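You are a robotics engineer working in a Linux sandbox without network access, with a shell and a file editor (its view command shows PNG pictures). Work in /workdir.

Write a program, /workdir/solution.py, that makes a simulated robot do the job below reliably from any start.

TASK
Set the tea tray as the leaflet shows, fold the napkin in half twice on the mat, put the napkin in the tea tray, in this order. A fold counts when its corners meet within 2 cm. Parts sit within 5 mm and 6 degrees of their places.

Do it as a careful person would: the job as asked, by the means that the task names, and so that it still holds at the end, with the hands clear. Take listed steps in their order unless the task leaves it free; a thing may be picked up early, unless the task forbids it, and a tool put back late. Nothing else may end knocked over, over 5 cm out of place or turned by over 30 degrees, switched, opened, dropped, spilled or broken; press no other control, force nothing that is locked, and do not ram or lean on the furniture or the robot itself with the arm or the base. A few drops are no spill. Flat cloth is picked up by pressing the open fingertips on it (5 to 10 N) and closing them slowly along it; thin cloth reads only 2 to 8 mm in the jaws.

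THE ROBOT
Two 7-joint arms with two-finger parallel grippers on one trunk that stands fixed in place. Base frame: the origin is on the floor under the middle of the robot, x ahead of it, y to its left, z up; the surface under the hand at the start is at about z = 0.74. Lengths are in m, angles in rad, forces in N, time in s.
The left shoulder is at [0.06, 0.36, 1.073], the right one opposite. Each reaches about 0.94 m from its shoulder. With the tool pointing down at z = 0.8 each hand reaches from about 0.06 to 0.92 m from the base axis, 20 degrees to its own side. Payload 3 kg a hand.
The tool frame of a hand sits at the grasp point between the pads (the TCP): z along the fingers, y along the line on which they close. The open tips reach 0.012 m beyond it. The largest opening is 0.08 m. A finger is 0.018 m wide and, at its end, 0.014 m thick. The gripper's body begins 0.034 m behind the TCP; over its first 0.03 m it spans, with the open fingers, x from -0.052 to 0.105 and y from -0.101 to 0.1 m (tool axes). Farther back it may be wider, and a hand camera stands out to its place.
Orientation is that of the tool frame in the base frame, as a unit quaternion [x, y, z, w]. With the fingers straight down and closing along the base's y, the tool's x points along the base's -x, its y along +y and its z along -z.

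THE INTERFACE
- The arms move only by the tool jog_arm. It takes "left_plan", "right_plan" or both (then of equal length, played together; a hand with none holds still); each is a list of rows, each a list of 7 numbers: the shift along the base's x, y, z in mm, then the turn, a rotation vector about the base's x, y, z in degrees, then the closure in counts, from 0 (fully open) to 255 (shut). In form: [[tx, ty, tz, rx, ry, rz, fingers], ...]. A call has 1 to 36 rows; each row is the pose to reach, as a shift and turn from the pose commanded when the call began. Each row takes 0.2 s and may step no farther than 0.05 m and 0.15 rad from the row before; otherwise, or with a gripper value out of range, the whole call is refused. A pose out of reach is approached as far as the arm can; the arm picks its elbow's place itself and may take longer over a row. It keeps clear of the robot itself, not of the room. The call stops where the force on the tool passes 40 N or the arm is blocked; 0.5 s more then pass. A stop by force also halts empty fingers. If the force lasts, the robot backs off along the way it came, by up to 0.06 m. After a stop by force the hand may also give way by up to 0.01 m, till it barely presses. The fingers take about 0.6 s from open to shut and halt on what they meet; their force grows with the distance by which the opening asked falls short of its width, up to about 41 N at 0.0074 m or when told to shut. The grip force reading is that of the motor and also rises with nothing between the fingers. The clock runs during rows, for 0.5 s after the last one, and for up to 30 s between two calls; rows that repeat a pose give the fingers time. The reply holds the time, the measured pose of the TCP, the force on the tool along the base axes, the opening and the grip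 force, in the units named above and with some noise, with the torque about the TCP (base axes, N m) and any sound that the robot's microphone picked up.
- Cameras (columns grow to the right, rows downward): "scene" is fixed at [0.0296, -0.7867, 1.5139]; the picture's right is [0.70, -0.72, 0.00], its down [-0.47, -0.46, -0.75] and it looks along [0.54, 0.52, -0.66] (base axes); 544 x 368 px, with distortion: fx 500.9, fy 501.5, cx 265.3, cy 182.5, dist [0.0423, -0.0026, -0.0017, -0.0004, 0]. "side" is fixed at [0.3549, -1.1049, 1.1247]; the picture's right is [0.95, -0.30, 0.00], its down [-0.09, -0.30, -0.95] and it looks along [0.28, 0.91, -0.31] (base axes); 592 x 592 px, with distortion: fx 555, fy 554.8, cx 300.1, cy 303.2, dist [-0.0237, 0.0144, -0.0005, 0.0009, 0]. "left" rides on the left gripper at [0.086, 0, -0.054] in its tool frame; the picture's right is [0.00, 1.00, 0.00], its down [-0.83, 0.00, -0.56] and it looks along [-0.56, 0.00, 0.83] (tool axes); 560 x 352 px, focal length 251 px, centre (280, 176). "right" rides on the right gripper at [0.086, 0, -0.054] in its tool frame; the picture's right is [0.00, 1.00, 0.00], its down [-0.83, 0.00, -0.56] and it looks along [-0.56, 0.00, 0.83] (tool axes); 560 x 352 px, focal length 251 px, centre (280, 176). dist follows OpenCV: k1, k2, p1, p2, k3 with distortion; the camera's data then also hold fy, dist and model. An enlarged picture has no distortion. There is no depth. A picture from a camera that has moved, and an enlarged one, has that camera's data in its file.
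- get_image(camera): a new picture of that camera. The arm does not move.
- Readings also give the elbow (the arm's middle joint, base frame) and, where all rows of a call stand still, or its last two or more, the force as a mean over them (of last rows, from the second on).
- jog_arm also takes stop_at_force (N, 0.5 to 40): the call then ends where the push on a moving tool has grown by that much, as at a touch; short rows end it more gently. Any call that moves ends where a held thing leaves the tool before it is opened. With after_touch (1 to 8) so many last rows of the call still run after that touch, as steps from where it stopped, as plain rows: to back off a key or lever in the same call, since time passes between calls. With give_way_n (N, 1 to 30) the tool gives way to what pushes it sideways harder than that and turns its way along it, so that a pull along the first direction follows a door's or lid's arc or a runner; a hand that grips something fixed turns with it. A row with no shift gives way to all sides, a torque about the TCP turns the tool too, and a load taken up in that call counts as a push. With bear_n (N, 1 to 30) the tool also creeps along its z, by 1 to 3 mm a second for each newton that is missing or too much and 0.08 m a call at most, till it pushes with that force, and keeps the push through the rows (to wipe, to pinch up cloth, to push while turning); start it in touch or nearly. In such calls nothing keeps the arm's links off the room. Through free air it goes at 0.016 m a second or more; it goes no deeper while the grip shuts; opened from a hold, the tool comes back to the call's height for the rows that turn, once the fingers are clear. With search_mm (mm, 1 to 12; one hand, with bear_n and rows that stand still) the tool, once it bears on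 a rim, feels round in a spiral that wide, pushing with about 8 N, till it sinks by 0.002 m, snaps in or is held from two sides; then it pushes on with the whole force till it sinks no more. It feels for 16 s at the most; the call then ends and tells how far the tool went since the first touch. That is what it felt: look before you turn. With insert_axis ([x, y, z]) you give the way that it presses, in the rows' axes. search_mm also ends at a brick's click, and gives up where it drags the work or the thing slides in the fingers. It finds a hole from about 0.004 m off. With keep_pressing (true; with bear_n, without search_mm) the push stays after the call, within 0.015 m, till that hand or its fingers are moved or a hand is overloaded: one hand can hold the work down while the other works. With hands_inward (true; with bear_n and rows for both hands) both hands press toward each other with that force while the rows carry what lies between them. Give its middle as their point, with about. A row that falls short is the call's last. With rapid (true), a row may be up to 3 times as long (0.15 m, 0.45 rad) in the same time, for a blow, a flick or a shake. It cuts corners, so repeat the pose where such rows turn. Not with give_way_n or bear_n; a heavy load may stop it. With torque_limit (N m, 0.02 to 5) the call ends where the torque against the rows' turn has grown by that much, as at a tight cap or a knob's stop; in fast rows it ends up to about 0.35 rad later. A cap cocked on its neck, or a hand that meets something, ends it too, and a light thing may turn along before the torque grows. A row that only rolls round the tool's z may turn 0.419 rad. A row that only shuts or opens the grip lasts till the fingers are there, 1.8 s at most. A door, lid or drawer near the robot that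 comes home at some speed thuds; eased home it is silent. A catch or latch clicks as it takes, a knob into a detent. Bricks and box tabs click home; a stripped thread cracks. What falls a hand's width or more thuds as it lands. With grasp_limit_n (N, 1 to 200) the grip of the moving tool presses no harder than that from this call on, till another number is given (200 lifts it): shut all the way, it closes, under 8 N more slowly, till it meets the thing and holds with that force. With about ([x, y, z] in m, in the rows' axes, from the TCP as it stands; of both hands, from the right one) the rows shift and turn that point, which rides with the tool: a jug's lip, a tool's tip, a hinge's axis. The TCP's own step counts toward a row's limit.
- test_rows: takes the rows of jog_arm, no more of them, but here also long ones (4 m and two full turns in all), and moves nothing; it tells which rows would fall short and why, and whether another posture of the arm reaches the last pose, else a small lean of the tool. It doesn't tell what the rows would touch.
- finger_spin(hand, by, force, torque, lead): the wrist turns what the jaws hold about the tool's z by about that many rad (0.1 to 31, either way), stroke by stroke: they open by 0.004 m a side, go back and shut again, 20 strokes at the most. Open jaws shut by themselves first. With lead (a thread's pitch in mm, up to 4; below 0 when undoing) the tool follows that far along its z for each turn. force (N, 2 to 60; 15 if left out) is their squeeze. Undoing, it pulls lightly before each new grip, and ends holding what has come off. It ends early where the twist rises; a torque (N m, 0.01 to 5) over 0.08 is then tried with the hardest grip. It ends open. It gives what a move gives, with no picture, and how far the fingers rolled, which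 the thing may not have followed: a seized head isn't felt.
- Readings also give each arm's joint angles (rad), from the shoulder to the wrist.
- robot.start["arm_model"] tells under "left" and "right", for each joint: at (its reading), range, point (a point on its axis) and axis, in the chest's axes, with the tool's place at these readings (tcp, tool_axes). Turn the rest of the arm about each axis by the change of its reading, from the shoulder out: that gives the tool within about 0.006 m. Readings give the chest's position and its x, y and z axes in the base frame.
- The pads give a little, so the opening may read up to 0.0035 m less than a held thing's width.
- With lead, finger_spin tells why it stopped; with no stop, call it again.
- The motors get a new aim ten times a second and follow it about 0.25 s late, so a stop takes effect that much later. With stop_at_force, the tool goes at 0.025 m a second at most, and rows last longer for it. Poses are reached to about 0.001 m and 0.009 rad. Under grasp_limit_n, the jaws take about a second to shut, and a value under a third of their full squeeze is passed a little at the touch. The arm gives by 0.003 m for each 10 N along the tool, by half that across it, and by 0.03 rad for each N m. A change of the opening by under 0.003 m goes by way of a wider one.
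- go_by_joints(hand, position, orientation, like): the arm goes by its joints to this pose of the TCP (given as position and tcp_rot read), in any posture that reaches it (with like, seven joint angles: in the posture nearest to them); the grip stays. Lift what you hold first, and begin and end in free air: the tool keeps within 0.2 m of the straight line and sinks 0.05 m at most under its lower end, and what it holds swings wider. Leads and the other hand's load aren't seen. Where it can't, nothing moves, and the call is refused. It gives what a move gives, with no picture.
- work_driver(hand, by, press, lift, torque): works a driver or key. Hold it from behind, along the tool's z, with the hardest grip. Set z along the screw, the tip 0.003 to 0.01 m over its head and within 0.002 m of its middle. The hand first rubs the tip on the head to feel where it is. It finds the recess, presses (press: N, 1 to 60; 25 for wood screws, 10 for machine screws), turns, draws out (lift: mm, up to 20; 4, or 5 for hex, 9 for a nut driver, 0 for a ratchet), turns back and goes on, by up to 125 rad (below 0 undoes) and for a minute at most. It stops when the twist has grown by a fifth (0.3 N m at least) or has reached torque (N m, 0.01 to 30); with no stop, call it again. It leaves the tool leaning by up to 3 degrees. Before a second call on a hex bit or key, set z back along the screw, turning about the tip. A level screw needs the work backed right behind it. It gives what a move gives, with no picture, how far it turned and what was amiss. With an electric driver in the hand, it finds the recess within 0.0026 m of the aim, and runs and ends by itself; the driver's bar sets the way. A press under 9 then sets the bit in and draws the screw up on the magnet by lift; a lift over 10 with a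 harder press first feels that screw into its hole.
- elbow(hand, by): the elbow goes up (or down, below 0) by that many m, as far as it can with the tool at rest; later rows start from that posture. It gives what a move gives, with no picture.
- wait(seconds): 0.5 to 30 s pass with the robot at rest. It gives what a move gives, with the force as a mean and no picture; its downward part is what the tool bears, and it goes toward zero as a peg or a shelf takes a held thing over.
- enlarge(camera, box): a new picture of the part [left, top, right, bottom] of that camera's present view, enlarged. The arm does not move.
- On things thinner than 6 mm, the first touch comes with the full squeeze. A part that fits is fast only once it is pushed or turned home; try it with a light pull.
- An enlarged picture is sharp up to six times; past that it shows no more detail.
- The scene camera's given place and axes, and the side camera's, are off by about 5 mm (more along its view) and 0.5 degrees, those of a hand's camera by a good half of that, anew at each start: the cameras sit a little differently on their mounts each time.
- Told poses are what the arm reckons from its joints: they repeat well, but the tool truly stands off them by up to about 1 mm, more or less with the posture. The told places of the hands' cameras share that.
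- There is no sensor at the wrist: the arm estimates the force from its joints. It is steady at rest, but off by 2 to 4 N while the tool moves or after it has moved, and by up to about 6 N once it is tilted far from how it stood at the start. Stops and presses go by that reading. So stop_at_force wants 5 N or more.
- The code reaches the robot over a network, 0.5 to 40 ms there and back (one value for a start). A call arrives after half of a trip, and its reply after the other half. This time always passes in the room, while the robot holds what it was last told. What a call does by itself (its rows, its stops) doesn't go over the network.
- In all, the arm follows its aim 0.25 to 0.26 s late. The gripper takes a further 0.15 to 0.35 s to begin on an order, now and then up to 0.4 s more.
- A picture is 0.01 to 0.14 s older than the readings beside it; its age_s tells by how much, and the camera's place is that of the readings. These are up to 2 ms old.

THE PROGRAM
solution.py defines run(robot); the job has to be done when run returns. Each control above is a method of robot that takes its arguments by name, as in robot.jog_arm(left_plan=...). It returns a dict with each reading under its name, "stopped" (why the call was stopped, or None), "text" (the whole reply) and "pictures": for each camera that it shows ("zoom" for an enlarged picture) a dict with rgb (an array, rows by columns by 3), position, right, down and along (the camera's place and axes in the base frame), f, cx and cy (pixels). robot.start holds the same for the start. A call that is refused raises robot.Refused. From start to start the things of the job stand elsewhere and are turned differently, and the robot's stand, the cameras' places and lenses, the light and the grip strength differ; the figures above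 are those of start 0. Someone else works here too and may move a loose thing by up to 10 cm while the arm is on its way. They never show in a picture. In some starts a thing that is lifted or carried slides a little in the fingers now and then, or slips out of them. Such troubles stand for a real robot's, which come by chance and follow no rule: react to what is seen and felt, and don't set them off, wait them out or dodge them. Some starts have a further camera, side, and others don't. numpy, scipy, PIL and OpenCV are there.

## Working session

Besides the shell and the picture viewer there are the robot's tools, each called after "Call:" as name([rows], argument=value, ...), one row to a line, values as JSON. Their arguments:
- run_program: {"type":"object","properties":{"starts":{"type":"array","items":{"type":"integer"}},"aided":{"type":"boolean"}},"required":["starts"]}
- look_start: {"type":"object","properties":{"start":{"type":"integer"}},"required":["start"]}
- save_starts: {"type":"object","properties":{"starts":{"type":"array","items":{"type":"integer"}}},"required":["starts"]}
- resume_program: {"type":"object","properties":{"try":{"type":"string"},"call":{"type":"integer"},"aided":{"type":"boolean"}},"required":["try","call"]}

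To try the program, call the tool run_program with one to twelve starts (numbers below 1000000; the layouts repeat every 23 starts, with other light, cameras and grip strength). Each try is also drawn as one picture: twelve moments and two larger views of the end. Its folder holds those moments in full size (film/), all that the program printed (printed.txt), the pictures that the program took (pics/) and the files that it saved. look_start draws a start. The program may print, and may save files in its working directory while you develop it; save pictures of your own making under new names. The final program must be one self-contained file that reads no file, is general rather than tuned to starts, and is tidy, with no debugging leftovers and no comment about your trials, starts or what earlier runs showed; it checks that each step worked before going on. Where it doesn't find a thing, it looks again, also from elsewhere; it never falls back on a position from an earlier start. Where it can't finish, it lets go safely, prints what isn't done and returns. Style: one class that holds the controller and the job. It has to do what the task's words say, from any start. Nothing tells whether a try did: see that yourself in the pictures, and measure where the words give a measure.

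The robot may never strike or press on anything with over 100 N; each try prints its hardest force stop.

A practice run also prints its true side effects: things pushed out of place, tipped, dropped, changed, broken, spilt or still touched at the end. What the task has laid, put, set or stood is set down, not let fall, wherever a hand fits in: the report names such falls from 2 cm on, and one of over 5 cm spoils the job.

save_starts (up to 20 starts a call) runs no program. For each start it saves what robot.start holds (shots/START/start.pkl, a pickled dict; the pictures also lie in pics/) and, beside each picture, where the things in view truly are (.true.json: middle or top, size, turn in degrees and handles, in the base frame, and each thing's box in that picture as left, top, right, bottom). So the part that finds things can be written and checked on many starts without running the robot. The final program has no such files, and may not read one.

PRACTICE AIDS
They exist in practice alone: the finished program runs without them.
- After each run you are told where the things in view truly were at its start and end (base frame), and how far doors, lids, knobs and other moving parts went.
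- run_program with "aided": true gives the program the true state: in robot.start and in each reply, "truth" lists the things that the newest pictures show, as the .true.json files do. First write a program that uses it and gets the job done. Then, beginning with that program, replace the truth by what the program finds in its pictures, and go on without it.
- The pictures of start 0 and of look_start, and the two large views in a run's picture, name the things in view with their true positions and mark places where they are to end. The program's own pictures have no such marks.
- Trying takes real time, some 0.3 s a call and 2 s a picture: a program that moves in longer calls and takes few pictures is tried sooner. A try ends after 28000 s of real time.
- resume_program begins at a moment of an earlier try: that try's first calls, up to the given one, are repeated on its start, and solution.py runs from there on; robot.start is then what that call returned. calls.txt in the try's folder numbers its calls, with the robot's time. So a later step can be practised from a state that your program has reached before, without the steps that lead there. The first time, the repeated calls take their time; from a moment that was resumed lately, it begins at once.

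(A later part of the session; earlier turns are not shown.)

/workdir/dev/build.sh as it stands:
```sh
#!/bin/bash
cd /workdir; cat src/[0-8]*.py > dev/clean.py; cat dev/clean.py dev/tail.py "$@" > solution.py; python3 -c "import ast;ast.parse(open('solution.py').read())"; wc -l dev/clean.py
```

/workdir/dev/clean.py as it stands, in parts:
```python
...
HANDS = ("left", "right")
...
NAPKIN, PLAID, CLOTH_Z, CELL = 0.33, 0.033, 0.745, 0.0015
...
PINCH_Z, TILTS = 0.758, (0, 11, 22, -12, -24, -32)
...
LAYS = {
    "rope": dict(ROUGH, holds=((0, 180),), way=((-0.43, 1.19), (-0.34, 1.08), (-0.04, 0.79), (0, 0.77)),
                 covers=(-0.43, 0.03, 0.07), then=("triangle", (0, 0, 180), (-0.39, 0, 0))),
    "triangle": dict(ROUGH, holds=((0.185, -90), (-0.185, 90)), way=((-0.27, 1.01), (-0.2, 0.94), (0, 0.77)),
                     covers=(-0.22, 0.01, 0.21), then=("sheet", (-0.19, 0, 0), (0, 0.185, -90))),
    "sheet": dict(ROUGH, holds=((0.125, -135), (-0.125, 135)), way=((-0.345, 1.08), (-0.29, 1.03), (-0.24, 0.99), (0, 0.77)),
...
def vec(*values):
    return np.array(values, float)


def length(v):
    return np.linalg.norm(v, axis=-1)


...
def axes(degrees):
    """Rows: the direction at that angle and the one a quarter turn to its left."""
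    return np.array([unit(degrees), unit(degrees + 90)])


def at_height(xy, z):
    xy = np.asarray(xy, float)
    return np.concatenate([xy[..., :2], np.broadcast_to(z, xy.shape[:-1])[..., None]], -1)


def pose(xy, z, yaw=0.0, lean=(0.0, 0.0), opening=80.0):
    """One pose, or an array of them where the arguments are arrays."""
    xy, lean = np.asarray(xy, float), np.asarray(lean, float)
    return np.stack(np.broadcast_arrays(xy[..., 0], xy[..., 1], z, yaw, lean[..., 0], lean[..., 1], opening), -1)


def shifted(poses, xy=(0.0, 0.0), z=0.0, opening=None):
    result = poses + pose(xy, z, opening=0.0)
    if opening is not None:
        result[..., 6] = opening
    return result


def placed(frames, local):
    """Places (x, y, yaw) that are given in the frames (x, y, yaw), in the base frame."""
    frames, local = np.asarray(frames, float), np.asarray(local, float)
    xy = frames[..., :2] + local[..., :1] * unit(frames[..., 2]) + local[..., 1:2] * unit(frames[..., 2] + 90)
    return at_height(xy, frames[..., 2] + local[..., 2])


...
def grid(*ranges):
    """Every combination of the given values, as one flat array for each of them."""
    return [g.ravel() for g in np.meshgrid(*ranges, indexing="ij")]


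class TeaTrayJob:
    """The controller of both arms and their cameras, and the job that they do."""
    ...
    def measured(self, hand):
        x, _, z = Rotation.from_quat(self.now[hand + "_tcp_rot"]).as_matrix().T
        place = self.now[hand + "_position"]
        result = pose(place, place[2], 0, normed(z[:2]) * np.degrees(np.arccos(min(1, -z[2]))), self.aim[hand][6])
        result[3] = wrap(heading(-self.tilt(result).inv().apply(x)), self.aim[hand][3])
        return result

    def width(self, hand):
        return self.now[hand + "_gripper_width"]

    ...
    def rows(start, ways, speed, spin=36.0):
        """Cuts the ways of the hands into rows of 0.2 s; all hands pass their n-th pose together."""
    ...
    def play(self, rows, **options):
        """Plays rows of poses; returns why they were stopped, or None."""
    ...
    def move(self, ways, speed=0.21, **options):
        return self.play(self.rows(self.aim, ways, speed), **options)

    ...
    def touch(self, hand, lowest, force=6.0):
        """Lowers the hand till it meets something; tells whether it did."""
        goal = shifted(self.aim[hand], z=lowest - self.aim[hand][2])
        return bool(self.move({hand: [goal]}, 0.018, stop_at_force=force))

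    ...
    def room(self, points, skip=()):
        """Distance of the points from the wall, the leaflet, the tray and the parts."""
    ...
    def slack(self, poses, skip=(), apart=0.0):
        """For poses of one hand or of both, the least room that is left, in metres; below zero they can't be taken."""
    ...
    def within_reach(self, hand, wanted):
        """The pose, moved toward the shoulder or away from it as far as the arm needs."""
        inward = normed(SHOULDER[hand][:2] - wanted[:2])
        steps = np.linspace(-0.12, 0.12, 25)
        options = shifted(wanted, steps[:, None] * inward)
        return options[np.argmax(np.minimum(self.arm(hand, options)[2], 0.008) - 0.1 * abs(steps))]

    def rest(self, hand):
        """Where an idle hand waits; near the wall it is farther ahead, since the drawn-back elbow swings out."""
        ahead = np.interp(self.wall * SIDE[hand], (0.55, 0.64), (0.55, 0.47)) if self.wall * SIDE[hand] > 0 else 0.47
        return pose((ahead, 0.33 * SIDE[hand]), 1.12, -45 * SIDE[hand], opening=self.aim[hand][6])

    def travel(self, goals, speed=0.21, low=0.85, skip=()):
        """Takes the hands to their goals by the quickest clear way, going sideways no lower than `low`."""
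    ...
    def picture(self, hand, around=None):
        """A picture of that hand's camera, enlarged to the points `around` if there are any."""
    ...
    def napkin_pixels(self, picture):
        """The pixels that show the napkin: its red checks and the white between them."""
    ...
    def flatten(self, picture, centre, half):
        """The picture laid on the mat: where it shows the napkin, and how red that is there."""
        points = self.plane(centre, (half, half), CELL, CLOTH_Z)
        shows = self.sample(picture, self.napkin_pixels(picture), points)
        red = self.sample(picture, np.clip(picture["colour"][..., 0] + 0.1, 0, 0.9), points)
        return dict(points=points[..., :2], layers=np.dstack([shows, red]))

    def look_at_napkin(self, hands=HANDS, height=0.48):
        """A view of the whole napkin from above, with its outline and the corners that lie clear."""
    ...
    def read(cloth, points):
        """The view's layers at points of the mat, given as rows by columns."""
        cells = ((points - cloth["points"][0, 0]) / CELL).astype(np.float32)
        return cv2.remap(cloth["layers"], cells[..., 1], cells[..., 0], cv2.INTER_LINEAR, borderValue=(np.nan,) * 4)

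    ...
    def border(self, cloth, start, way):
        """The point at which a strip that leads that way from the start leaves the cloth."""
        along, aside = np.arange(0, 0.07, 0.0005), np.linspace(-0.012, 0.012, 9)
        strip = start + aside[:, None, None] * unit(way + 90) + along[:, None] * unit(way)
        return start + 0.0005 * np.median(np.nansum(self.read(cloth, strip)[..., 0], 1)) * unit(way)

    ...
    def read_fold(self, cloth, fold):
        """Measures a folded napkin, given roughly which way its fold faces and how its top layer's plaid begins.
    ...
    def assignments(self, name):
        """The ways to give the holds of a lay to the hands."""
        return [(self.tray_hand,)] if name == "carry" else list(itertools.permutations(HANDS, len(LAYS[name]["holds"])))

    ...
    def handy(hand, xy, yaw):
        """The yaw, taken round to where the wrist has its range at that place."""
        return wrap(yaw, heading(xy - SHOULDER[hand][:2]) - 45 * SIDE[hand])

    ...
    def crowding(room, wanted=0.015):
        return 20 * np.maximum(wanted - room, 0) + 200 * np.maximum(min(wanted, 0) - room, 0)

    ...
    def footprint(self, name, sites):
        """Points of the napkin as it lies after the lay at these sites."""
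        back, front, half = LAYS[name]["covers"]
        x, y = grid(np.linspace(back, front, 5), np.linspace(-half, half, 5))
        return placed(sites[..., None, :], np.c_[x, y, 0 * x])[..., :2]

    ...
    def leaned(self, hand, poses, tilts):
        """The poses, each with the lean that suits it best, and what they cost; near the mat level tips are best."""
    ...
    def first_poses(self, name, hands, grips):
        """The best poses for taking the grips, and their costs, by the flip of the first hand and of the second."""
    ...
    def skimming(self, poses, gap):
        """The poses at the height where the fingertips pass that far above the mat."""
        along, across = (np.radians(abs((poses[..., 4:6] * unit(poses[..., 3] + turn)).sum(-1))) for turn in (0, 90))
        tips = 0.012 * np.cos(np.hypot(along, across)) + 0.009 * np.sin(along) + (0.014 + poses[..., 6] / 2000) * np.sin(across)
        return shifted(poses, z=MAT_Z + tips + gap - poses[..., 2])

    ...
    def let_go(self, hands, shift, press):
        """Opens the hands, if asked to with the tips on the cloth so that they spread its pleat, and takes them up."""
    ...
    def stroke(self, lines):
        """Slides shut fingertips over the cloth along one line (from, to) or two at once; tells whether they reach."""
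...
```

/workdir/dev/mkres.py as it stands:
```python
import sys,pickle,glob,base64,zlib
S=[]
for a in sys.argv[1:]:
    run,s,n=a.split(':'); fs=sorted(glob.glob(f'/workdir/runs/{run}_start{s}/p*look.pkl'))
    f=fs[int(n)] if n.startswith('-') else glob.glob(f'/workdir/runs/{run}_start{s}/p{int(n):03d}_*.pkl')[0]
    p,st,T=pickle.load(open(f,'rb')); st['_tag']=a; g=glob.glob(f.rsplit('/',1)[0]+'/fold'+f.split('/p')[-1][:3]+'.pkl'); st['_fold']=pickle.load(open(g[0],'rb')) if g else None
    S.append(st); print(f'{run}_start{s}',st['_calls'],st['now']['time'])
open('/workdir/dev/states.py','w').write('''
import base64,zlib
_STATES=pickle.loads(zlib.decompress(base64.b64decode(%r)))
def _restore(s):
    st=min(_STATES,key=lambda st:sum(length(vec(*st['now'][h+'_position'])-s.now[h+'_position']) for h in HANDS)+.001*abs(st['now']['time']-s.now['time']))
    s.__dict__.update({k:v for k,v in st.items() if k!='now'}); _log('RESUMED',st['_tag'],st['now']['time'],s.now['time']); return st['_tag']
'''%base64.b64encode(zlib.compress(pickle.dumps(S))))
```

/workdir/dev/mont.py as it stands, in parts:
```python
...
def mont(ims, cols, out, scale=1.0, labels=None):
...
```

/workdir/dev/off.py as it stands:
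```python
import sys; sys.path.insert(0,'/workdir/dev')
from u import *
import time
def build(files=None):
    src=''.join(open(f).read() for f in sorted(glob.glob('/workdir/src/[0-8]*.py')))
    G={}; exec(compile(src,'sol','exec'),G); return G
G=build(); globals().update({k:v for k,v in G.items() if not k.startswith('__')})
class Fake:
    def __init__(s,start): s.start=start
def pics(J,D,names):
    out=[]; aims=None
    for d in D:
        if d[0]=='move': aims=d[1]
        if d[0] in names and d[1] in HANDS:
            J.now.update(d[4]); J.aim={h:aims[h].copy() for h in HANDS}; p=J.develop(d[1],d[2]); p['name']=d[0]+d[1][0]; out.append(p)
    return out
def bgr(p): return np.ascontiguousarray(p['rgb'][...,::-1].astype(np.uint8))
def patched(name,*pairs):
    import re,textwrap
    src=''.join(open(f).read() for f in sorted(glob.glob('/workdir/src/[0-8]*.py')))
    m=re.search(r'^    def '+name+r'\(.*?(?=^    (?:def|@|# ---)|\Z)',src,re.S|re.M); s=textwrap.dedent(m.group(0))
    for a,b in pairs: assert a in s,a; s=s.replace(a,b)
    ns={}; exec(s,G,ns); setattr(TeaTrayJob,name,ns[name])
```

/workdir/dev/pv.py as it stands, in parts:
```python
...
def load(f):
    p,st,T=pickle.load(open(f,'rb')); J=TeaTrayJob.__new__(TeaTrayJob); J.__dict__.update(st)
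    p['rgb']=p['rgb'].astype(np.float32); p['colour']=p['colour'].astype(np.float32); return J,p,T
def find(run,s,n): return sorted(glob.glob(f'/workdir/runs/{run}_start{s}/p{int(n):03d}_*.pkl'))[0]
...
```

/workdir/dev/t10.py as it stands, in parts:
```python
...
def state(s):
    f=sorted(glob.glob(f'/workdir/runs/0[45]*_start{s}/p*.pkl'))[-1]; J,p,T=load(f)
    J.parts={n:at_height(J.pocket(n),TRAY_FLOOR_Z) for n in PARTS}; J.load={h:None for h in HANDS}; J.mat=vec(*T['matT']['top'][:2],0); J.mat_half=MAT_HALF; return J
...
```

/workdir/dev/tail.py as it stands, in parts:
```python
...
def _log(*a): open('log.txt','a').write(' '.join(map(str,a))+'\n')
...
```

```bash
cd /workdir; cat > dev/x8.py <<'E'
def _low(t): return 0.012*np.sin(np.radians(t))-0.009*np.cos(np.radians(t))
def _edge_trial(s,fold,along,t0,t1,out0,in1,opening=44,force=7):
    cloth=s.look_at_napkin(); f=s.read_fold(cloth,fold) or fold
    fr=axes(f['facing']); e=s.border(cloth,f['tops'][1]+vec(.03,along)@fr,f['facing']+180)
    best=None
    for hand in HANDS:
        yaw=float(s.handy(hand,e,f['facing'])); P=np.array([pose(e+(d-_low(t))*fr[0],PINCH_Z,yaw,t*fr[0],opening) for d,t in((-out0,t0),(in1,t1))])
        r=s.slack({hand:P}).min()
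        if best is None or r>best[0]: best=r,hand,P
    r,hand,P=best
    s.travel({**{h:s.rest(h) for h in HANDS},hand:s.within_reach(hand,shifted(P[0],z=.095))},low=.86)
    near=s.flatten(s.picture(hand),e,.2); e2=s.border(near,e+.03*fr[0],f['facing']+180)
    P=shifted(P,e2-e)
    s.move({hand:[s.skimming(P[0],.04),s.skimming(P[0],.012)]},.1); s.touch(hand,s.skimming(P[0],-.003)[2],5)
    gap=lambda: round(1000*(s.measured(hand)[2]-s.skimming(s.measured(hand),0)[2]),1)
    g0=gap()
    end=P[1].copy(); end[2]=s.aim[hand][2]+s.skimming(P[1],0)[2]-s.skimming(P[0],0)[2]
    if length(P[1]-P[0])>1e-4: s.play(s.rows(s.aim,{hand:[end]},.012,12),bear_n=5,insert_axis=[0,0,-1])
    g1=gap()
    shares=np.r_[0,np.linspace(0,1,8),1,1,1]
    s.play({hand:shifted(s.aim[hand],z=0*shares,opening=(1-shares)*opening)},bear_n=force,insert_axis=[0,0,-1],grasp_limit_n=200)
    g2=gap(); w=s.width(hand); down=s.aim[hand]
    s.move({hand:[shifted(down,z=.04)]},.06); _stack.append('tent'); s.picture(hand); _stack.pop()
    _log('NOTE trial',along,t0,t1,out0,in1,'room',round(r,3),'e2',(1000*(e2-e)@fr[0]).round(1),'gaps',g0,g1,g2,'w',w,s.width(hand),'pic',_n[0])
    s.move({hand:[shifted(down,z=.004)]},.06); s.let_go([hand],vec(0,0),True)
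    return f
def _run(s):
    _restore(s); fold=s._fold; fold=s.read_fold(s.look_at_napkin(),fold)
    for a in TRIALS: fold=_edge_trial(s,fold,*a)
    s.look_at_napkin()
TeaTrayJob.run=_run
TRIALS=[(0,10,20,.009,.005),(.07,20,20,.007,.005),(-.07,10,10,.009,.005),(0,20,20,-.003,.003)]
E
python3 dev/mkres.py 058:17:19; dev/build.sh dev/c1.py dev/states.py dev/x8.py
```

```text
058_start17 72 164.7
1631 dev/clean.py
```

Call:
resume_program(try="058_start17", call=72, aided=true)

```text
start 17: the program ran to its end; ended at 284 s after 61 calls; force stops 0; side effects: none; picture: runs/059_start17/film.png
truly, at the start (base frame, m): tea tray middle [0.704, 0.314, 0.751], turned -9.0 degrees; tea caddy middle [0.462, -0.37, 0.776], turned 135.0 degrees; sugar tin middle [0.743, -0.543, 0.767], turned -50.0 degrees; milk powder tin middle [0.592, -0.551, 0.765], turned -152.0 degrees; enamel cup middle [0.798, -0.448, 0.771], turned -68.0 degrees; napkin middle [0.73, -0.151, 0.761], its own corners [[0.795, -0.237, 0.749], [0.752, -0.134, 0.744], [0.699, -0.1, 0.801], [0.698, -0.251, 0.744]], 28% lying open; mat top [0.73, -0.145, 0.743], turned 90.0 degrees; tea tray top [0.666, 0.32, 0.746], turned -9.0 degrees; tea tray leaflet middle [0.395, -0.072, 0.873], turned 83.0 degrees
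truly, at the end (base frame, m): tea tray middle [0.704, 0.314, 0.751], turned -9.0 degrees; tea caddy middle [0.462, -0.37, 0.776], turned 135.0 degrees; sugar tin middle [0.743, -0.543, 0.767], turned -50.0 degrees; milk powder tin middle [0.592, -0.551, 0.765], turned -152.0 degrees; enamel cup middle [0.798, -0.448, 0.771], turned -68.0 degrees; napkin middle [0.689, -0.082, 0.747], its own corners [[0.754, -0.247, 0.752], [0.532, -0.01, 0.751], [0.531, -0.061, 0.744], [0.704, -0.23, 0.752]], 48% lying open; mat top [0.73, -0.145, 0.743], turned 90.0 degrees; tea tray top [0.666, 0.32, 0.746], turned -9.0 degrees
```

```bash
cd /workdir; grep -E 'NOTE|FOLD|stopped|Error' runs/059_start17/log.txt | cut -c1-200; ns=$(grep 'NOTE trial' runs/059_start17/log.txt | awk '{print $NF}' | paste -sd,); ls runs/059_start17 | head -30; cd dev; python3 pv.py 059 2 1 17:$ns
```

```text
           FOLD  dists [4, 11, 327, 327, 331, 331] open 0.49 mid [0.695, -0.08]
           FOLD  dists [4, 11, 327, 327, 331, 331] open 0.49 mid [0.695, -0.08]
NOTE trial 0 10 20 0.009 0.005 room 0.002 e2 -3.1 gaps 0.5 0.5 0.5 w 0.0 0.0 pic 4
           FOLD  dists [5, 15, 321, 324, 327, 330] open 0.49 mid [0.697, -0.079]
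NOTE trial 0.07 20 20 0.007 0.005 room -0.003 e2 -1.5 gaps 0.3 0.6 0.3 w 0.0017 0.0017 pic 7
           FOLD  dists [7, 25, 302, 308, 324, 330] open 0.49 mid [0.693, -0.078]
NOTE trial -0.07 10 10 0.009 0.005 room 0.02 e2 1.2 gaps 0.6 0.3 0.3 w 0.0013 0.0013 pic 10
           FOLD  dists [7, 34, 288, 293, 321, 326] open 0.48 mid [0.694, -0.076]
NOTE trial 0 20 20 -0.003 0.003 room 0.01 e2 9.2 gaps 2.7 2.7 2.5 w 0.0059 0.0021 pic 13
           FOLD  dists [51, 53, 242, 279, 290, 325] open 0.48 mid [0.689, -0.082]
calls.txt
film
film.png
fold001.pkl
fold002.pkl
fold005.pkl
fold008.pkl
fold011.pkl
log.txt
p001_look.pkl
p002_look.pkl
p003_.pkl
p004_tent.pkl
p005_look.pkl
p006_.pkl
p007_tent.pkl
p008_look.pkl
p009_.pkl
p010_tent.pkl
p011_look.pkl
p012_.pkl
p013_tent.pkl
p014_look.pkl
pics
printed.txt
solution.py
```

View /workdir/dev/a.png

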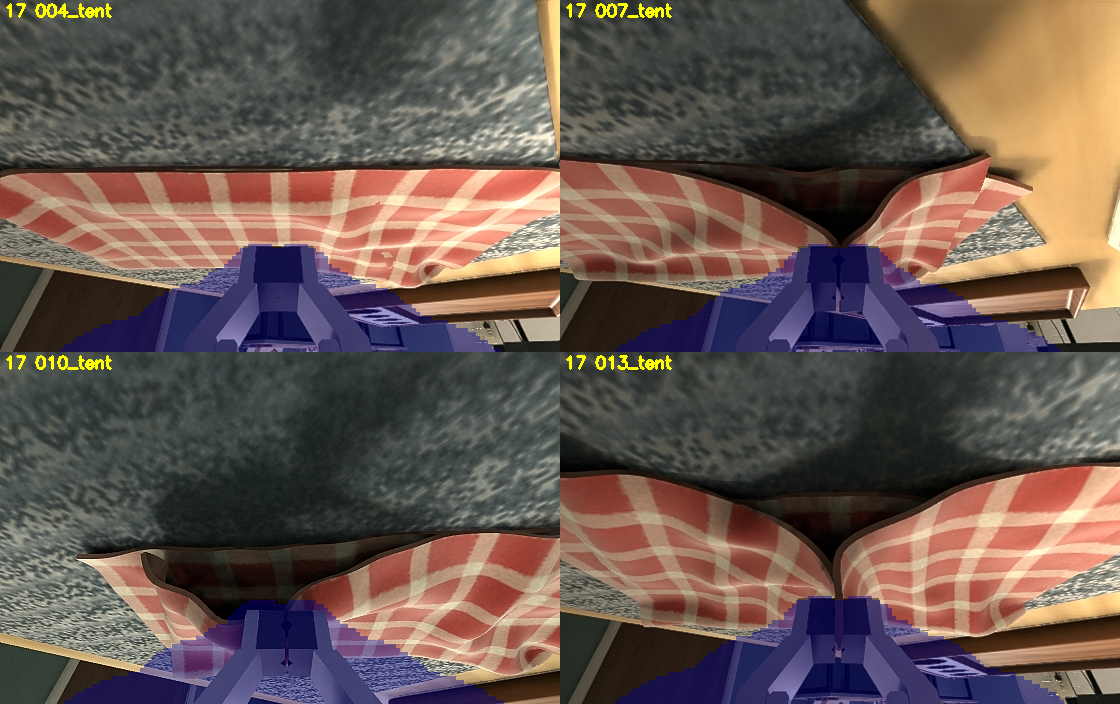

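```bash
cd /workdir/dev; cat looks.py; python3 looks.py 058 4 0:22,25,26,27 3:33,36 5:22,25 10:21,24,26 17:19
```

```text
from pv import *
def view(f,res=.0016):
    J,p,T=load(f); t=T.get('napkin'); c=np.array(t['centre'][:2]) if t else (J.napkin.min(0)+J.napkin.max(0))/2; cl=J.flatten(p,c,.4)
    m=J.blobs((cl['layers'][...,0]>.5)&(J.room(at_height(cl['points'],.78),['tray'])>.004))[0]; J.describe(cl,ndimage.binary_fill_holes(m))
    return J,p,t,cl,draw(J,p,cl,t,half=(.21,.25),res=res)[0]
if __name__=='__main__':
    run,cols=sys.argv[1],int(sys.argv[2]); ims=[];lab=[]
    for a in sys.argv[3:]:
        s,_,ns=a.partition(':')
        fs=[find(run,s,n) for n in ns.split(',')] if ns and '-' not in ns else sorted(glob.glob(f'/workdir/runs/{run}_start{s}/p*look.pkl'))
        if '-' in ns: i,j=ns.split('-'); fs=fs[int(i or 0):int(j) if j else None]
        for f in fs:
            try: J,p,t,cl,im=view(f,1.6/1000*cols/5)
            except Exception as e: print(f,e); continue
            ims.append(im); lab.append(f"{s} {f.split('/')[-1][:4]} {cl['area']/.33**2:.2f}")
    mont(ims,cols,'/workdir/dev/a.png',1,lab)
```

View /workdir/dev/a.png

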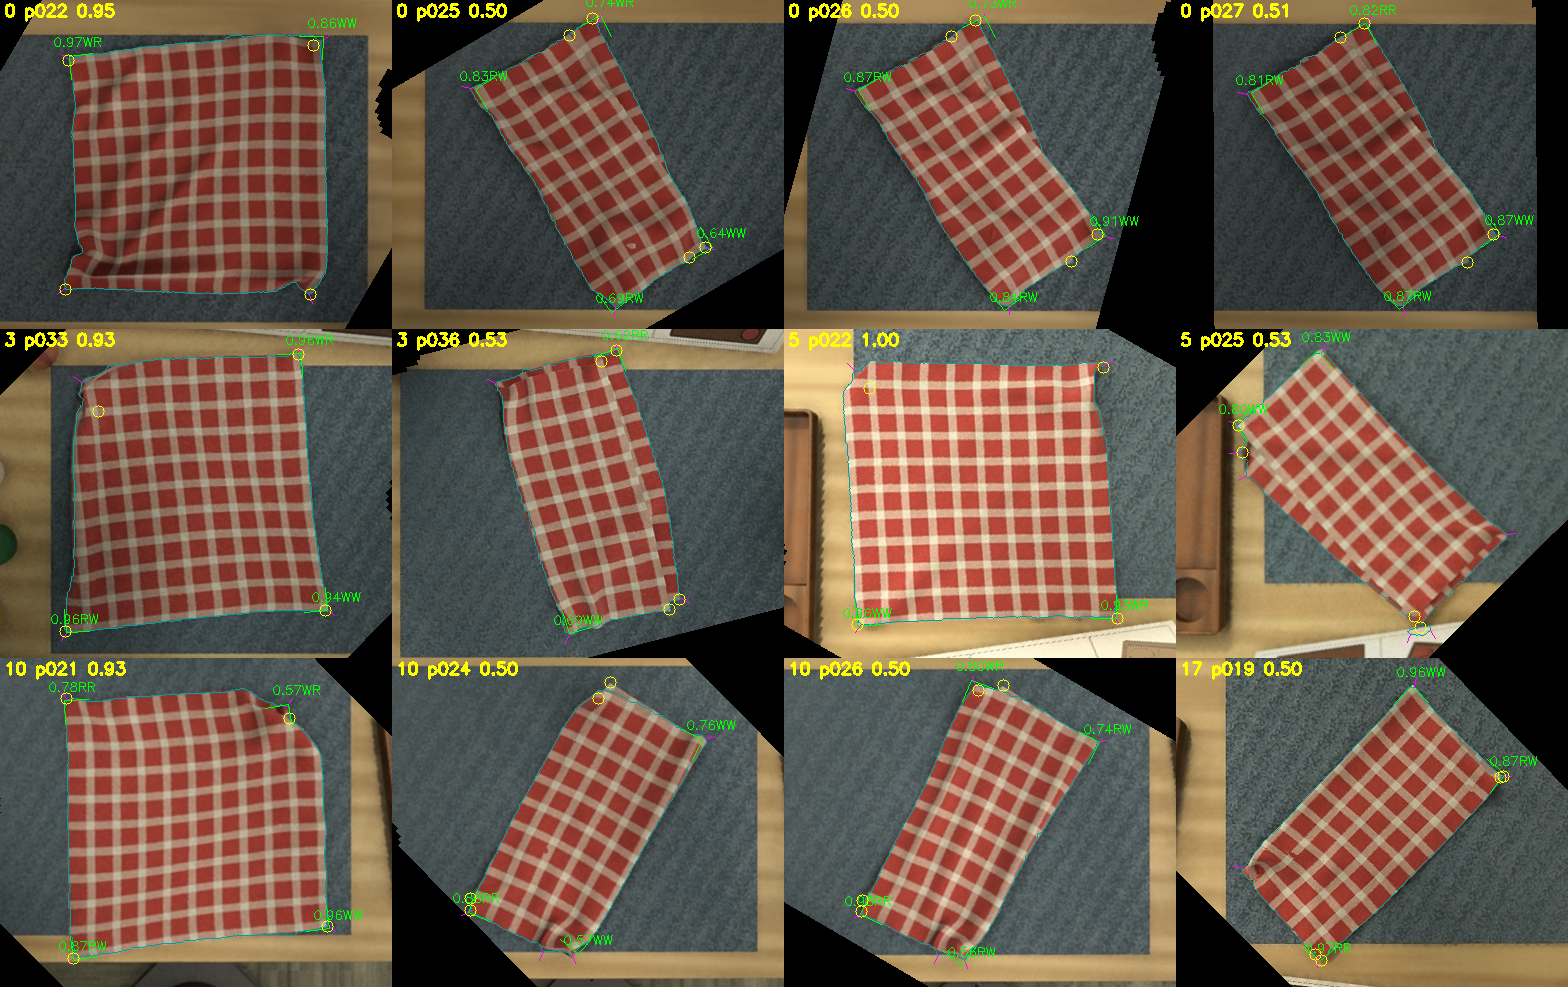

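```bash
cd /workdir/dev; cat > t22.py <<'E'
from pv import *
ims=[]
for run,s,n in [('059',17,3),('059',17,6),('059',17,9),('059',17,12)]+[('058',3,40),('058',3,41)]:
    try: J,p,T=load(find(run,s,n))
    except Exception as e: print(e); continue
    im=bgr(p); m=J.napkin_pixels(p).astype(np.uint8); im=cv2.resize(im,None,fx=2,fy=2,interpolation=cv2.INTER_CUBIC); cs=cv2.findContours(m,1,1)[0]
    for c in cs:
        for q in c[::3,0]: cv2.circle(im,tuple((2*q+1).tolist()),0,(255,255,0),1)
    ims.append(im[60:420,280:840])
mont(ims,2,'a.png',1,[str(i) for i in range(len(ims))])
E
python3 t22.py; grep -n 'pic p0[34]' ../runs/058_start3/log.txt | tail -5
```

```text
list index out of range
201:          pic p036_look left 
210:          pic p037_look left 
219:          pic p038_look left 
225:            pic p039_lay left 
228:            pic p040_lay right 
```

View /workdir/dev/a.png

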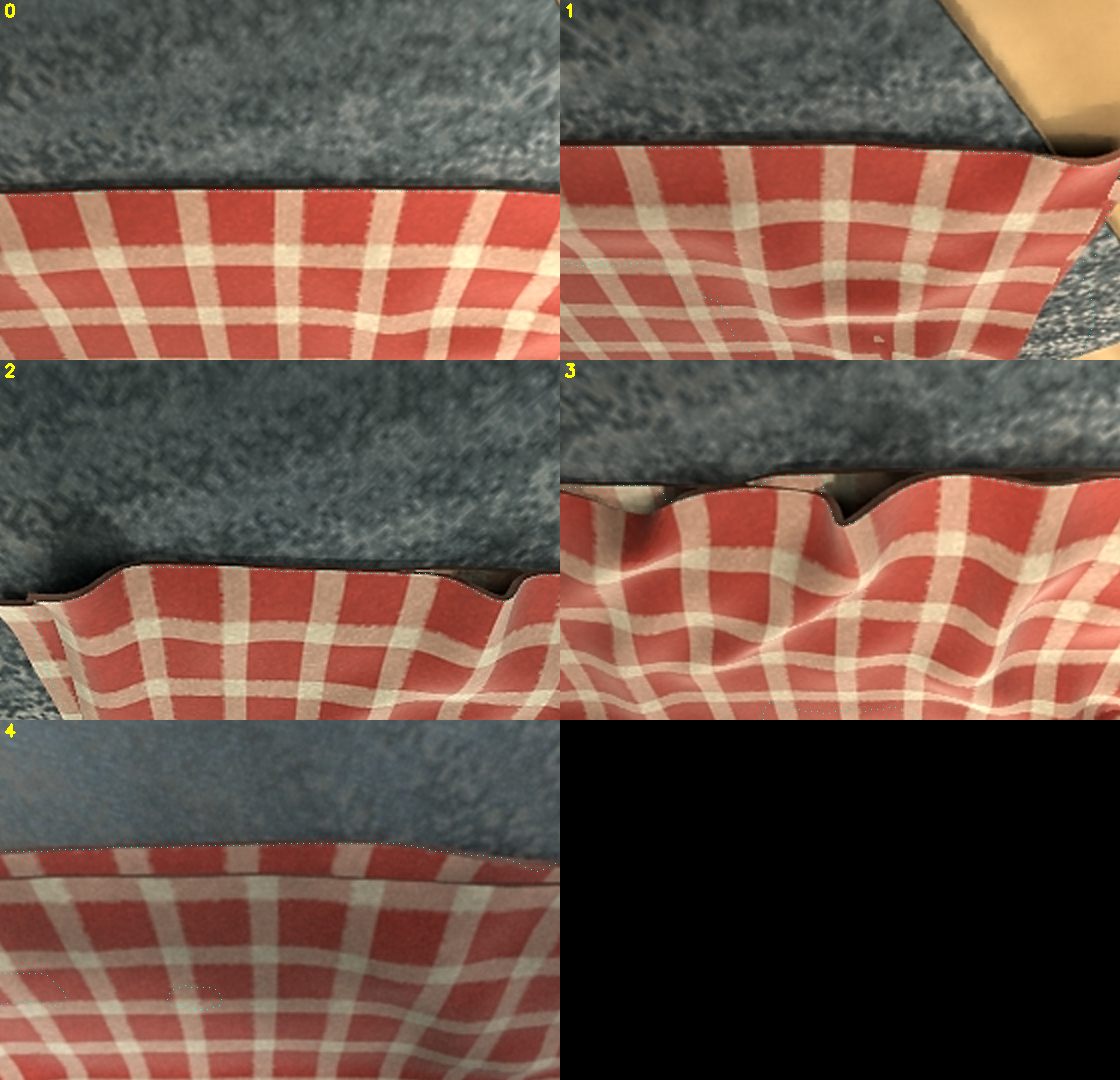

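```bash
cd /workdir; python3 - <<'E'
s=open('dev/x8.py').read()
s=s.replace("""    cloth=s.look_at_napkin(); f=s.read_fold(cloth,fold) or fold
""","""    fr=axes(fold['facing']); a=fold['tops'][1]+vec(pull[0],along)@fr; s.stroke([(a,a+pull[1]*fr[0])])
    cloth=s.look_at_napkin(); f=s.read_fold(cloth,fold) or fold
""").replace("def _edge_trial(s,fold,along,","def _edge_trial(s,fold,pull,along,")
s=s.replace("TRIALS=[(0,10,20,.009,.005),(.07,20,20,.007,.005),(-.07,10,10,.009,.005),(0,20,20,-.003,.003)]","TRIALS=[((.10,.014),0,20,20,-.004,.004),((.06,.014),.085,12,12,-.004,.004),((.13,.014),-.085,20,20,-.007,.007)]")
s=s.replace("s.move({hand:[shifted(down,z=.04)]},.06)","s.move({hand:[shifted(down,z=.025)]},.06)").replace("    s.look_at_napkin()\nTea","Tea")
open('dev/x8.py','w').write(s)
E
dev/build.sh dev/c1.py dev/states.py dev/x8.py
```

```text
1631 dev/clean.py
```

Call:
resume_program(try="058_start17", call=72, aided=true)

```text
start 17: the program ran to its end; ended at 269 s after 57 calls; force stops 0; side effects: none; picture: runs/060_start17/film.png
truly, at the start (base frame, m): tea tray middle [0.704, 0.314, 0.751], turned -9.0 degrees; tea caddy middle [0.462, -0.37, 0.776], turned 135.0 degrees; sugar tin middle [0.743, -0.543, 0.767], turned -50.0 degrees; milk powder tin middle [0.592, -0.551, 0.765], turned -152.0 degrees; enamel cup middle [0.798, -0.448, 0.771], turned -68.0 degrees; napkin middle [0.73, -0.151, 0.761], its own corners [[0.795, -0.237, 0.749], [0.752, -0.134, 0.744], [0.699, -0.1, 0.801], [0.698, -0.251, 0.744]], 28% lying open; mat top [0.73, -0.145, 0.743], turned 90.0 degrees; tea tray top [0.666, 0.32, 0.746], turned -9.0 degrees; tea tray leaflet middle [0.395, -0.072, 0.873], turned 83.0 degrees
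truly, at the end (base frame, m): tea tray middle [0.704, 0.314, 0.751], turned -9.0 degrees; tea caddy middle [0.462, -0.37, 0.776], turned 135.0 degrees; sugar tin middle [0.743, -0.543, 0.767], turned -50.0 degrees; milk powder tin middle [0.592, -0.551, 0.765], turned -152.0 degrees; enamel cup middle [0.798, -0.448, 0.771], turned -68.0 degrees; napkin middle [0.692, -0.078, 0.746], its own corners [[0.747, -0.245, 0.749], [0.529, -0.032, 0.743], [0.527, -0.029, 0.744], [0.734, -0.235, 0.754]], 49% lying open; mat top [0.73, -0.145, 0.743], turned 90.0 degrees; tea tray top [0.666, 0.32, 0.746], turned -9.0 degrees; tea tray leaflet middle [0.395, -0.072, 0.873], turned 83.0 degrees
```

```bash
cd /workdir; grep -E 'NOTE|READ|stopped|Error' runs/060_start17/log.txt | cut -c1-200; ns=$(grep 'NOTE trial' runs/060_start17/log.txt | awk '{print $NF-1","$NF}' | paste -sd,); cd dev; python3 pv.py 060 2 1 17:$ns
```

```text
           READ [[1, 0], [-1, 4], [0, 4]] w [-13, -1] [0.99 0.93] true [[[11, -2], [-1, -2]], [[0, 3], [2, 6]]]
           READ [[0, 2], [-9, 2], [1, 0]] w [-11, -5] [0.98 0.97] true [[[9, 2], [-1, -3]], [[-5, -3], [2, 3]]]
NOTE trial 0 20 20 -0.004 0.004 room 0.002 e2 -4.5 gaps 1.7 1.7 1.6 w 0.0027 0.0027 pic 4
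           READ [[-9, -2], [-9, 2], [-1, 4]] w [-19, 2] [0.95 0.96] true [[[-8, -8], [1, -2]], [[-5, 2], [2, 4]]]
NOTE trial 0.085 12 12 -0.004 0.004 room -0.0 e2 -4.5 gaps 1.9 1.9 1.7 w 0.0059 0.0025 pic 7
           READ [[-5, -1], [-10, 4], [-4, 5]] w [-8, -6] [0.98 0.92] true [[[-3, -4], [0, -1]], [[-10, 4], [2, 4]]]
NOTE trial -0.085 20 20 -0.007 0.007 room 0.012 e2 2.0 gaps 2.3 2.3 1.9 w 0.0 0.0 pic 10
```

View /workdir/dev/a.png

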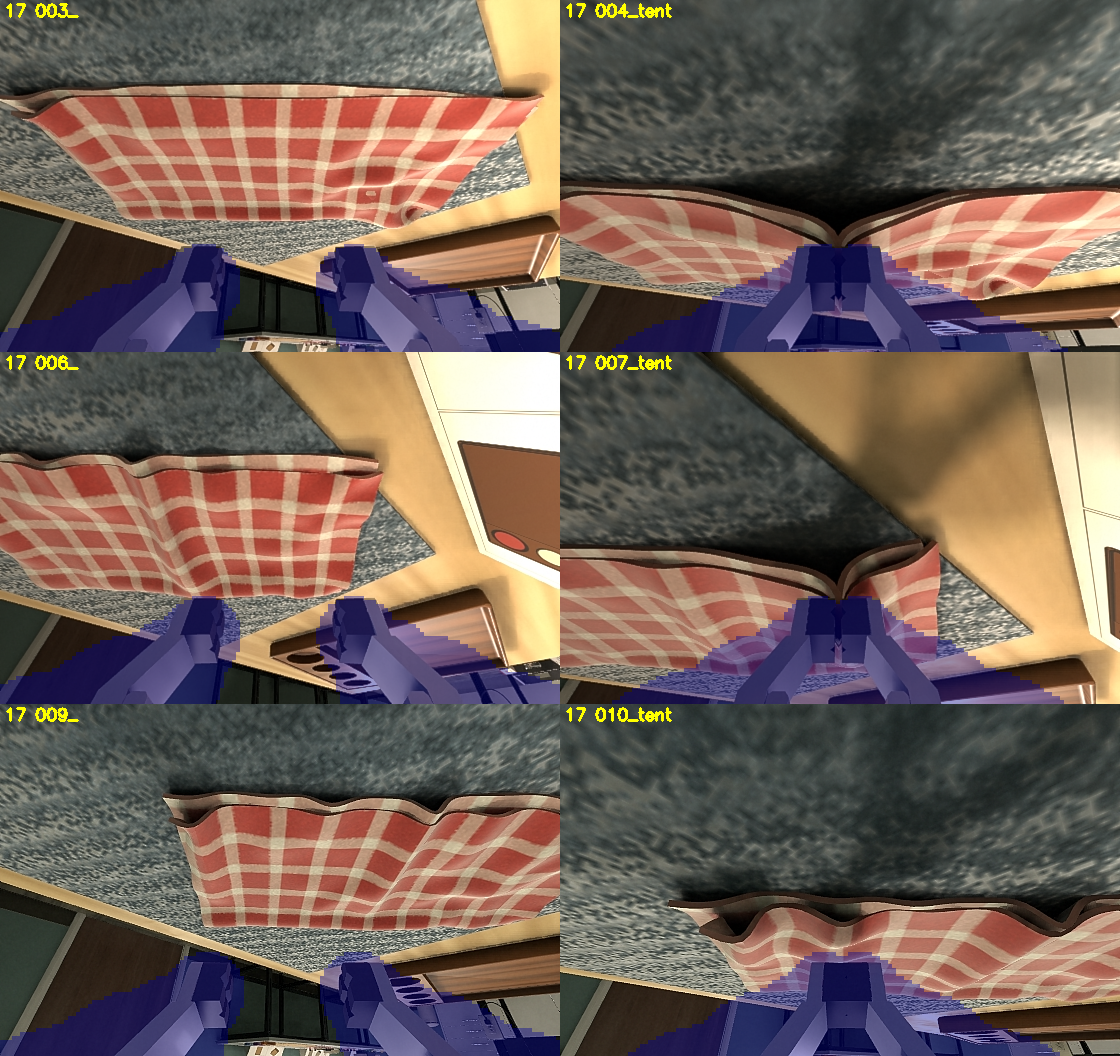

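```bash
cd /workdir; grep -A8 '"first": dict' runs/054_start0/solution.py | cut -c1-160; grep -n '0.0045\|0.022, 90' runs/054_start0/solution.py | cut -c1-200; cat dev/t10.py; for s in 0 2 9 12 16 21; do grep -h 'PLAN first\|PLAN second\|NOPLAN' runs/054_start$s/log.txt | cut -c1-170; done
```

```text
    "first": dict(LAY, holds=((0.142, -90), (-0.142, 90)), way=((-0.2, 0.93), (-0.12, 0.87), (0, 0.765)), opening=44,
                  covers=(-0.16, 0.01, 0.165), then=("second", (0, 0, 180), (-0.153, 0, 0))),
    "second": dict(LAY, holds=((0.0765, -90), (-0.0765, 90)), way=((-0.24, 0.94), (-0.18, 0.89), (-0.05, 0.785), (0, 0.77)),
                   covers=(-0.16, 0.01, 0.085), then=("carry", (-0.015, 0, 90)), opening=44, leave=0.012, speed=0.07,
                   tilts=((12, 4, -4, -12, 20), (21, 16)), flips=(0,), thick=0.003),
    "carry": dict(LAY, holds=((0, 90),), way=((-0.2, 0.99), (-0.2, 0.925), (-0.14, 0.875), (-0.04, 0.79), (0, 0.768)),
                  covers=(-0.145, 0.025, 0.085), then=None, opening=36, sweep=True, leave=0.018, speed=0.07),
}

1539:        choices = [(0, np.array([placed(middles[left], (0.0045, 0.022, 90)), placed(middles[left - 2], (-0.0045, 0.022, 90))]))
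from pv import *
def state(s):
    f=sorted(glob.glob(f'/workdir/runs/0[45]*_start{s}/p*.pkl'))[-1]; J,p,T=load(f)
    J.parts={n:at_height(J.pocket(n),TRAY_FLOOR_Z) for n in PARTS}; J.load={h:None for h in HANDS}; J.mat=vec(*T['matT']['top'][:2],0); J.mat_half=MAT_HALF; return J
if __name__=='__main__':
  for s in sys.argv[1:]:
    J=state(s); print('start',s,'mat',J.mat,'leaf',J.leaflet,'tray',J.tray)
    name='rope'; grips=np.array([[*J.mat[:2],30]])
    while True:
        t=time.time(); pl=J.plan_lay(name,[(0,grips),(0,grips[::-1])][:1+(name in('triangle','sheet'))])
        if not pl: print('  ',name,'none'); break
        rows=J.rows({h:w[0] for h,w in pl['ways'].items()},pl['ways'],.1,30); c=J.footprint(name,pl['site'])
        oh=(abs((c-J.mat[:2])@axes(J.mat[2]).T)-J.mat_half).max()
        print(f"   {name:8s} {time.time()-t:.1f}s cost {pl['cost']:.2f} room {J.slack(rows).min():.3f} mid {(c.mean(0)-J.mat[:2]).round(2)} dir {wrap(pl['site'][2]):.0f} over {oh:.3f}",*[f"{h[0]} {w[0][3]:.0f}>{w[-1][3]:.0f} t{w[0][4:6]@unit(w[0][3]):.0f} L{length(w[:,4:6]).max():.0f}" for h,w in pl['ways'].items()])
        if not LAYS[name]['then']: break
        name,*g=LAYS[name]['then']; grips=placed(pl['site'],g)
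           PLAN first cost 0.32 site [0.5328, 0.1394, 119.8264] r [ 0.567 -0.08 ] 86>30 t0 L0 l [0.586 0.209] -94>-150 t0 L0
           PLAN second cost 0.06 site [0.6426, 0.0636, 14.8264] l [0.533 0.145] -61>-75 t-4 L12 r [0.607 0.011] 119>105 t21 L21
           PLAN first cost 2.97 site [0.7425, -0.013, 44.8631] l [0.738 0.02 ] -86>-45 t0 L0 r [ 0.771 -0.26 ] -91>-45 t0 L12
           PLAN second cost 0.74 site [0.7646, 0.0239, -0.1369] l [ 0.747 -0.01 ] -136>-90 t4 L12 r [ 0.636 -0.116] 44>90 t16 L21
           PLAN first cost 0.56 site [0.544, 0.0752, 0.0874] l [0.498 0.095] -86>-90 t0 L0 r [ 0.516 -0.19 ] 95>90 t-12 L12
           PLAN second cost 2.27 site [0.544, 0.0452, 0.0874] l [0.548 0.076] -180>-90 t20 L20 r [0.394 0.075] 0>90 t21 L21
           PLAN first cost 5.60 site [0.7434, -0.0316, 45.1274] l [0.671 0.17 ] -94>-45 t-12 L12 r [ 0.671 -0.106] -93>-45 t-12 L22
           NOPLAN second 1
```

```bash
cd /workdir/dev; cat > t23.py <<'E'
from t10 import *
def way_cost(J,name,sites):
    lay=LAYS[name]; best=np.full(len(sites),99.)
    for hands in J.assignments(name):
        tot=0; ways=[]
        for hold,hand in enumerate(hands):
            aside,yaw=lay['holds'][hold]; pl=placed(sites[:,None],[(x,aside,yaw) for x,_ in lay['way']])[:,None]
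            yaws=J.handy(hand,pl[...,-1:,:2],(sites[:,2,None]+yaw+vec(*lay['flips']))[...,None])
            w,c=J.leaned(hand,pose(pl,vec(*lay['way'])[:,1],yaws),lay['tilts'][hold]); tot=tot+np.expand_dims(c.max(-1),2-hold); ways.append(w)
        both=np.broadcast_arrays(ways[0][:,:,None],ways[1][:,None]); tot=tot+J.crowding(J.slack(dict(zip(hands,both))).min(-1),.008)
        best=np.minimum(best,tot.reshape(len(sites),-1).min(1))
    return best
def all_sites(J,name):
    lay=LAYS[name]; x,y,yaw=grid(np.linspace(-.12,.08,11),np.linspace(-.12,.18,11),np.arange(0,360,15))
    sites=placed(placed(J.mat,np.c_[x,y,yaw]),(-np.mean(lay['covers'][:2]),0,0)); cloth=J.footprint(name,sites)
    over=(abs((cloth-J.mat[:2])@axes(J.mat[2]).T)-J.mat_half).max(-1); room=J.room(at_height(cloth,CLOTH_Z+.01)).min(-1)
    k=(over.max(-1)<.05)&(room>.02)&((cloth>J.table[0])&(cloth<J.table[1])).all((1,2)); return sites[k],over.max(-1)[k]
def start_cost(J,name,grips): return min(J.first_poses(name,h,grips)[1].min() for h in J.assignments(name))
if __name__=='__main__':
  LAYS['first']['way']=((-.19,.915),(0,.765)); LAYS['second']['way']=((-.2,.925),(0,.77)); LAYS['second']['tilts']=((12,4,-4,-12,20),(21,16,11))
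  for s in sys.argv[1:]:
    J=state(s); print('start',s,'mat',J.mat[:2],'leaf',J.leaflet[:3])
    for half in (.143,.115):
        LAYS['first']['holds']=((half,-90),(-half,90))
        S,o=all_sites(J,'first'); c=way_cost(J,'first',S); k=c<1.5; S,o,c=S[k],o[k],c[k]
        d=np.array([start_cost(J,'second',placed(q,LAYS['first']['then'][1:])) for q in S]); i=np.argsort(c+d+6*np.maximum(o,0))[:3]
        print('  first',half,len(S),*[f"| {S[j,:2].round(2)} {S[j,2]:.0f} way {c[j]:.2f} next {d[j]:.2f} over {o[j]:.2f}" for j in i])
    S,o=all_sites(J,'second'); c=way_cost(J,'second',S); i=np.argsort(c+6*np.maximum(o,0))[:3]; print('  second',*[f"| {S[j,:2].round(2)} {S[j,2]:.0f} way {c[j]:.2f}" for j in i])
E
time python3 t23.py 13 21 19 20 5
```

```text
start 13 mat [ 0.78  -0.145] leaf [ 0.5351  0.0173 -1.5   ]
  first 0.143 222 | [ 0.66 -0.05] 150 way 0.73 next 3.53 over 0.03 | [ 0.79 -0.07] 345 way 0.75 next 13.81 over 0.02 | [ 0.77 -0.07] 345 way 0.33 next 14.38 over 0.02
  first 0.115 173 | [ 0.66 -0.05] 150 way 0.49 next 3.53 over 0.03 | [ 0.77 -0.07] 345 way 0.55 next 14.38 over 0.02 | [ 0.75 -0.07] 345 way 0.39 next 14.96 over 0.04
  second | [ 0.77 -0.07] 15 way 0.00 | [ 0.77 -0.04] 15 way 0.00 | [0.78 0.01] 0 way 0.00
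start 21 mat [ 0.73  -0.145] leaf [ 0.5174 -0.0692 -1.5   ]
  first 0.143 302 | [ 0.65 -0.05] 150 way 0.34 next 1.98 over -0.00 | [ 0.65 -0.08] 150 way 1.39 next 2.72 over -0.01 | [ 0.65 -0.02] 150 way 0.50 next 4.68 over 0.03
  first 0.115 255 | [ 0.65 -0.05] 150 way 0.24 next 1.98 over -0.00 | [ 0.65 -0.08] 150 way 0.76 next 2.72 over -0.01 | [ 0.65 -0.02] 150 way 0.31 next 4.68 over 0.03
  second | [0.76 0.01] 0 way 0.00 | [ 0.72 -0.02] 0 way 0.00 | [0.74 0.01] 0 way 0.00
start 19 mat [ 0.73  -0.195] leaf [ 0.4694 -0.0617 -1.    ]
  first 0.143 393 | [ 0.63 -0.1 ] 150 way 0.37 next 0.16 over 0.01 | [ 0.61 -0.13] 150 way 0.31 next 0.14 over 0.03 | [ 0.67 -0.14] 240 way 0.33 next 0.16 over 0.03
  first 0.115 328 | [ 0.63 -0.1 ] 150 way 0.35 next 0.16 over 0.01 | [ 0.61 -0.13] 150 way 0.31 next 0.14 over 0.03 | [ 0.63 -0.07] 150 way 0.33 next 0.22 over 0.03
  second | [ 0.74 -0.08] 0 way 0.00 | [ 0.72 -0.12] 15 way 0.00 | [ 0.74 -0.18] 15 way 0.00
start 20 mat [ 0.73  -0.195] leaf [ 0.4629 -0.1127 -1.    ]
  first 0.143 440 | [ 0.63 -0.1 ] 150 way 0.37 next 0.16 over 0.01 | [ 0.61 -0.13] 150 way 0.31 next 0.10 over 0.03 | [ 0.67 -0.14] 240 way 0.33 next 0.16 over 0.03
  first 0.115 369 | [ 0.64 -0.02] 135 way 0.27 next 0.00 over 0.05 | [ 0.63 -0.1 ] 150 way 0.35 next 0.16 over 0.01 | [ 0.61 -0.13] 150 way 0.31 next 0.10 over 0.03
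  second | [ 0.56 -0.1 ] 180 way 0.00 | [ 0.74 -0.08] 0 way 0.00 | [ 0.72 -0.04] 0 way 0.00
start 5 mat [ 0.73  -0.045] leaf [0.4882 0.0075 8.5   ]
  first 0.143 455 | [ 0.66 -0.04] 225 way 0.28 next 0.06 over 0.01 | [0.66 0.04] 135 way 0.30 next 0.06 over 0.01 | [ 0.64 -0.04] 225 way 0.26 next 0.00 over 0.03
  first 0.115 442 | [ 0.64 -0.04] 225 way 0.10 next 0.00 over 0.03 | [ 0.64 -0.07] 225 way 0.10 next 0.05 over 0.03 | [ 0.66 -0.04] 225 way 0.31 next 0.06 over 0.01
  second | [ 0.74 -0.08] 0 way 0.00 | [ 0.72 -0.04] 0 way 0.00 | [ 0.76 -0.02] 0 way 0.00
real	1m1.843s
user	0m54.496s
sys	0m6.929s
```

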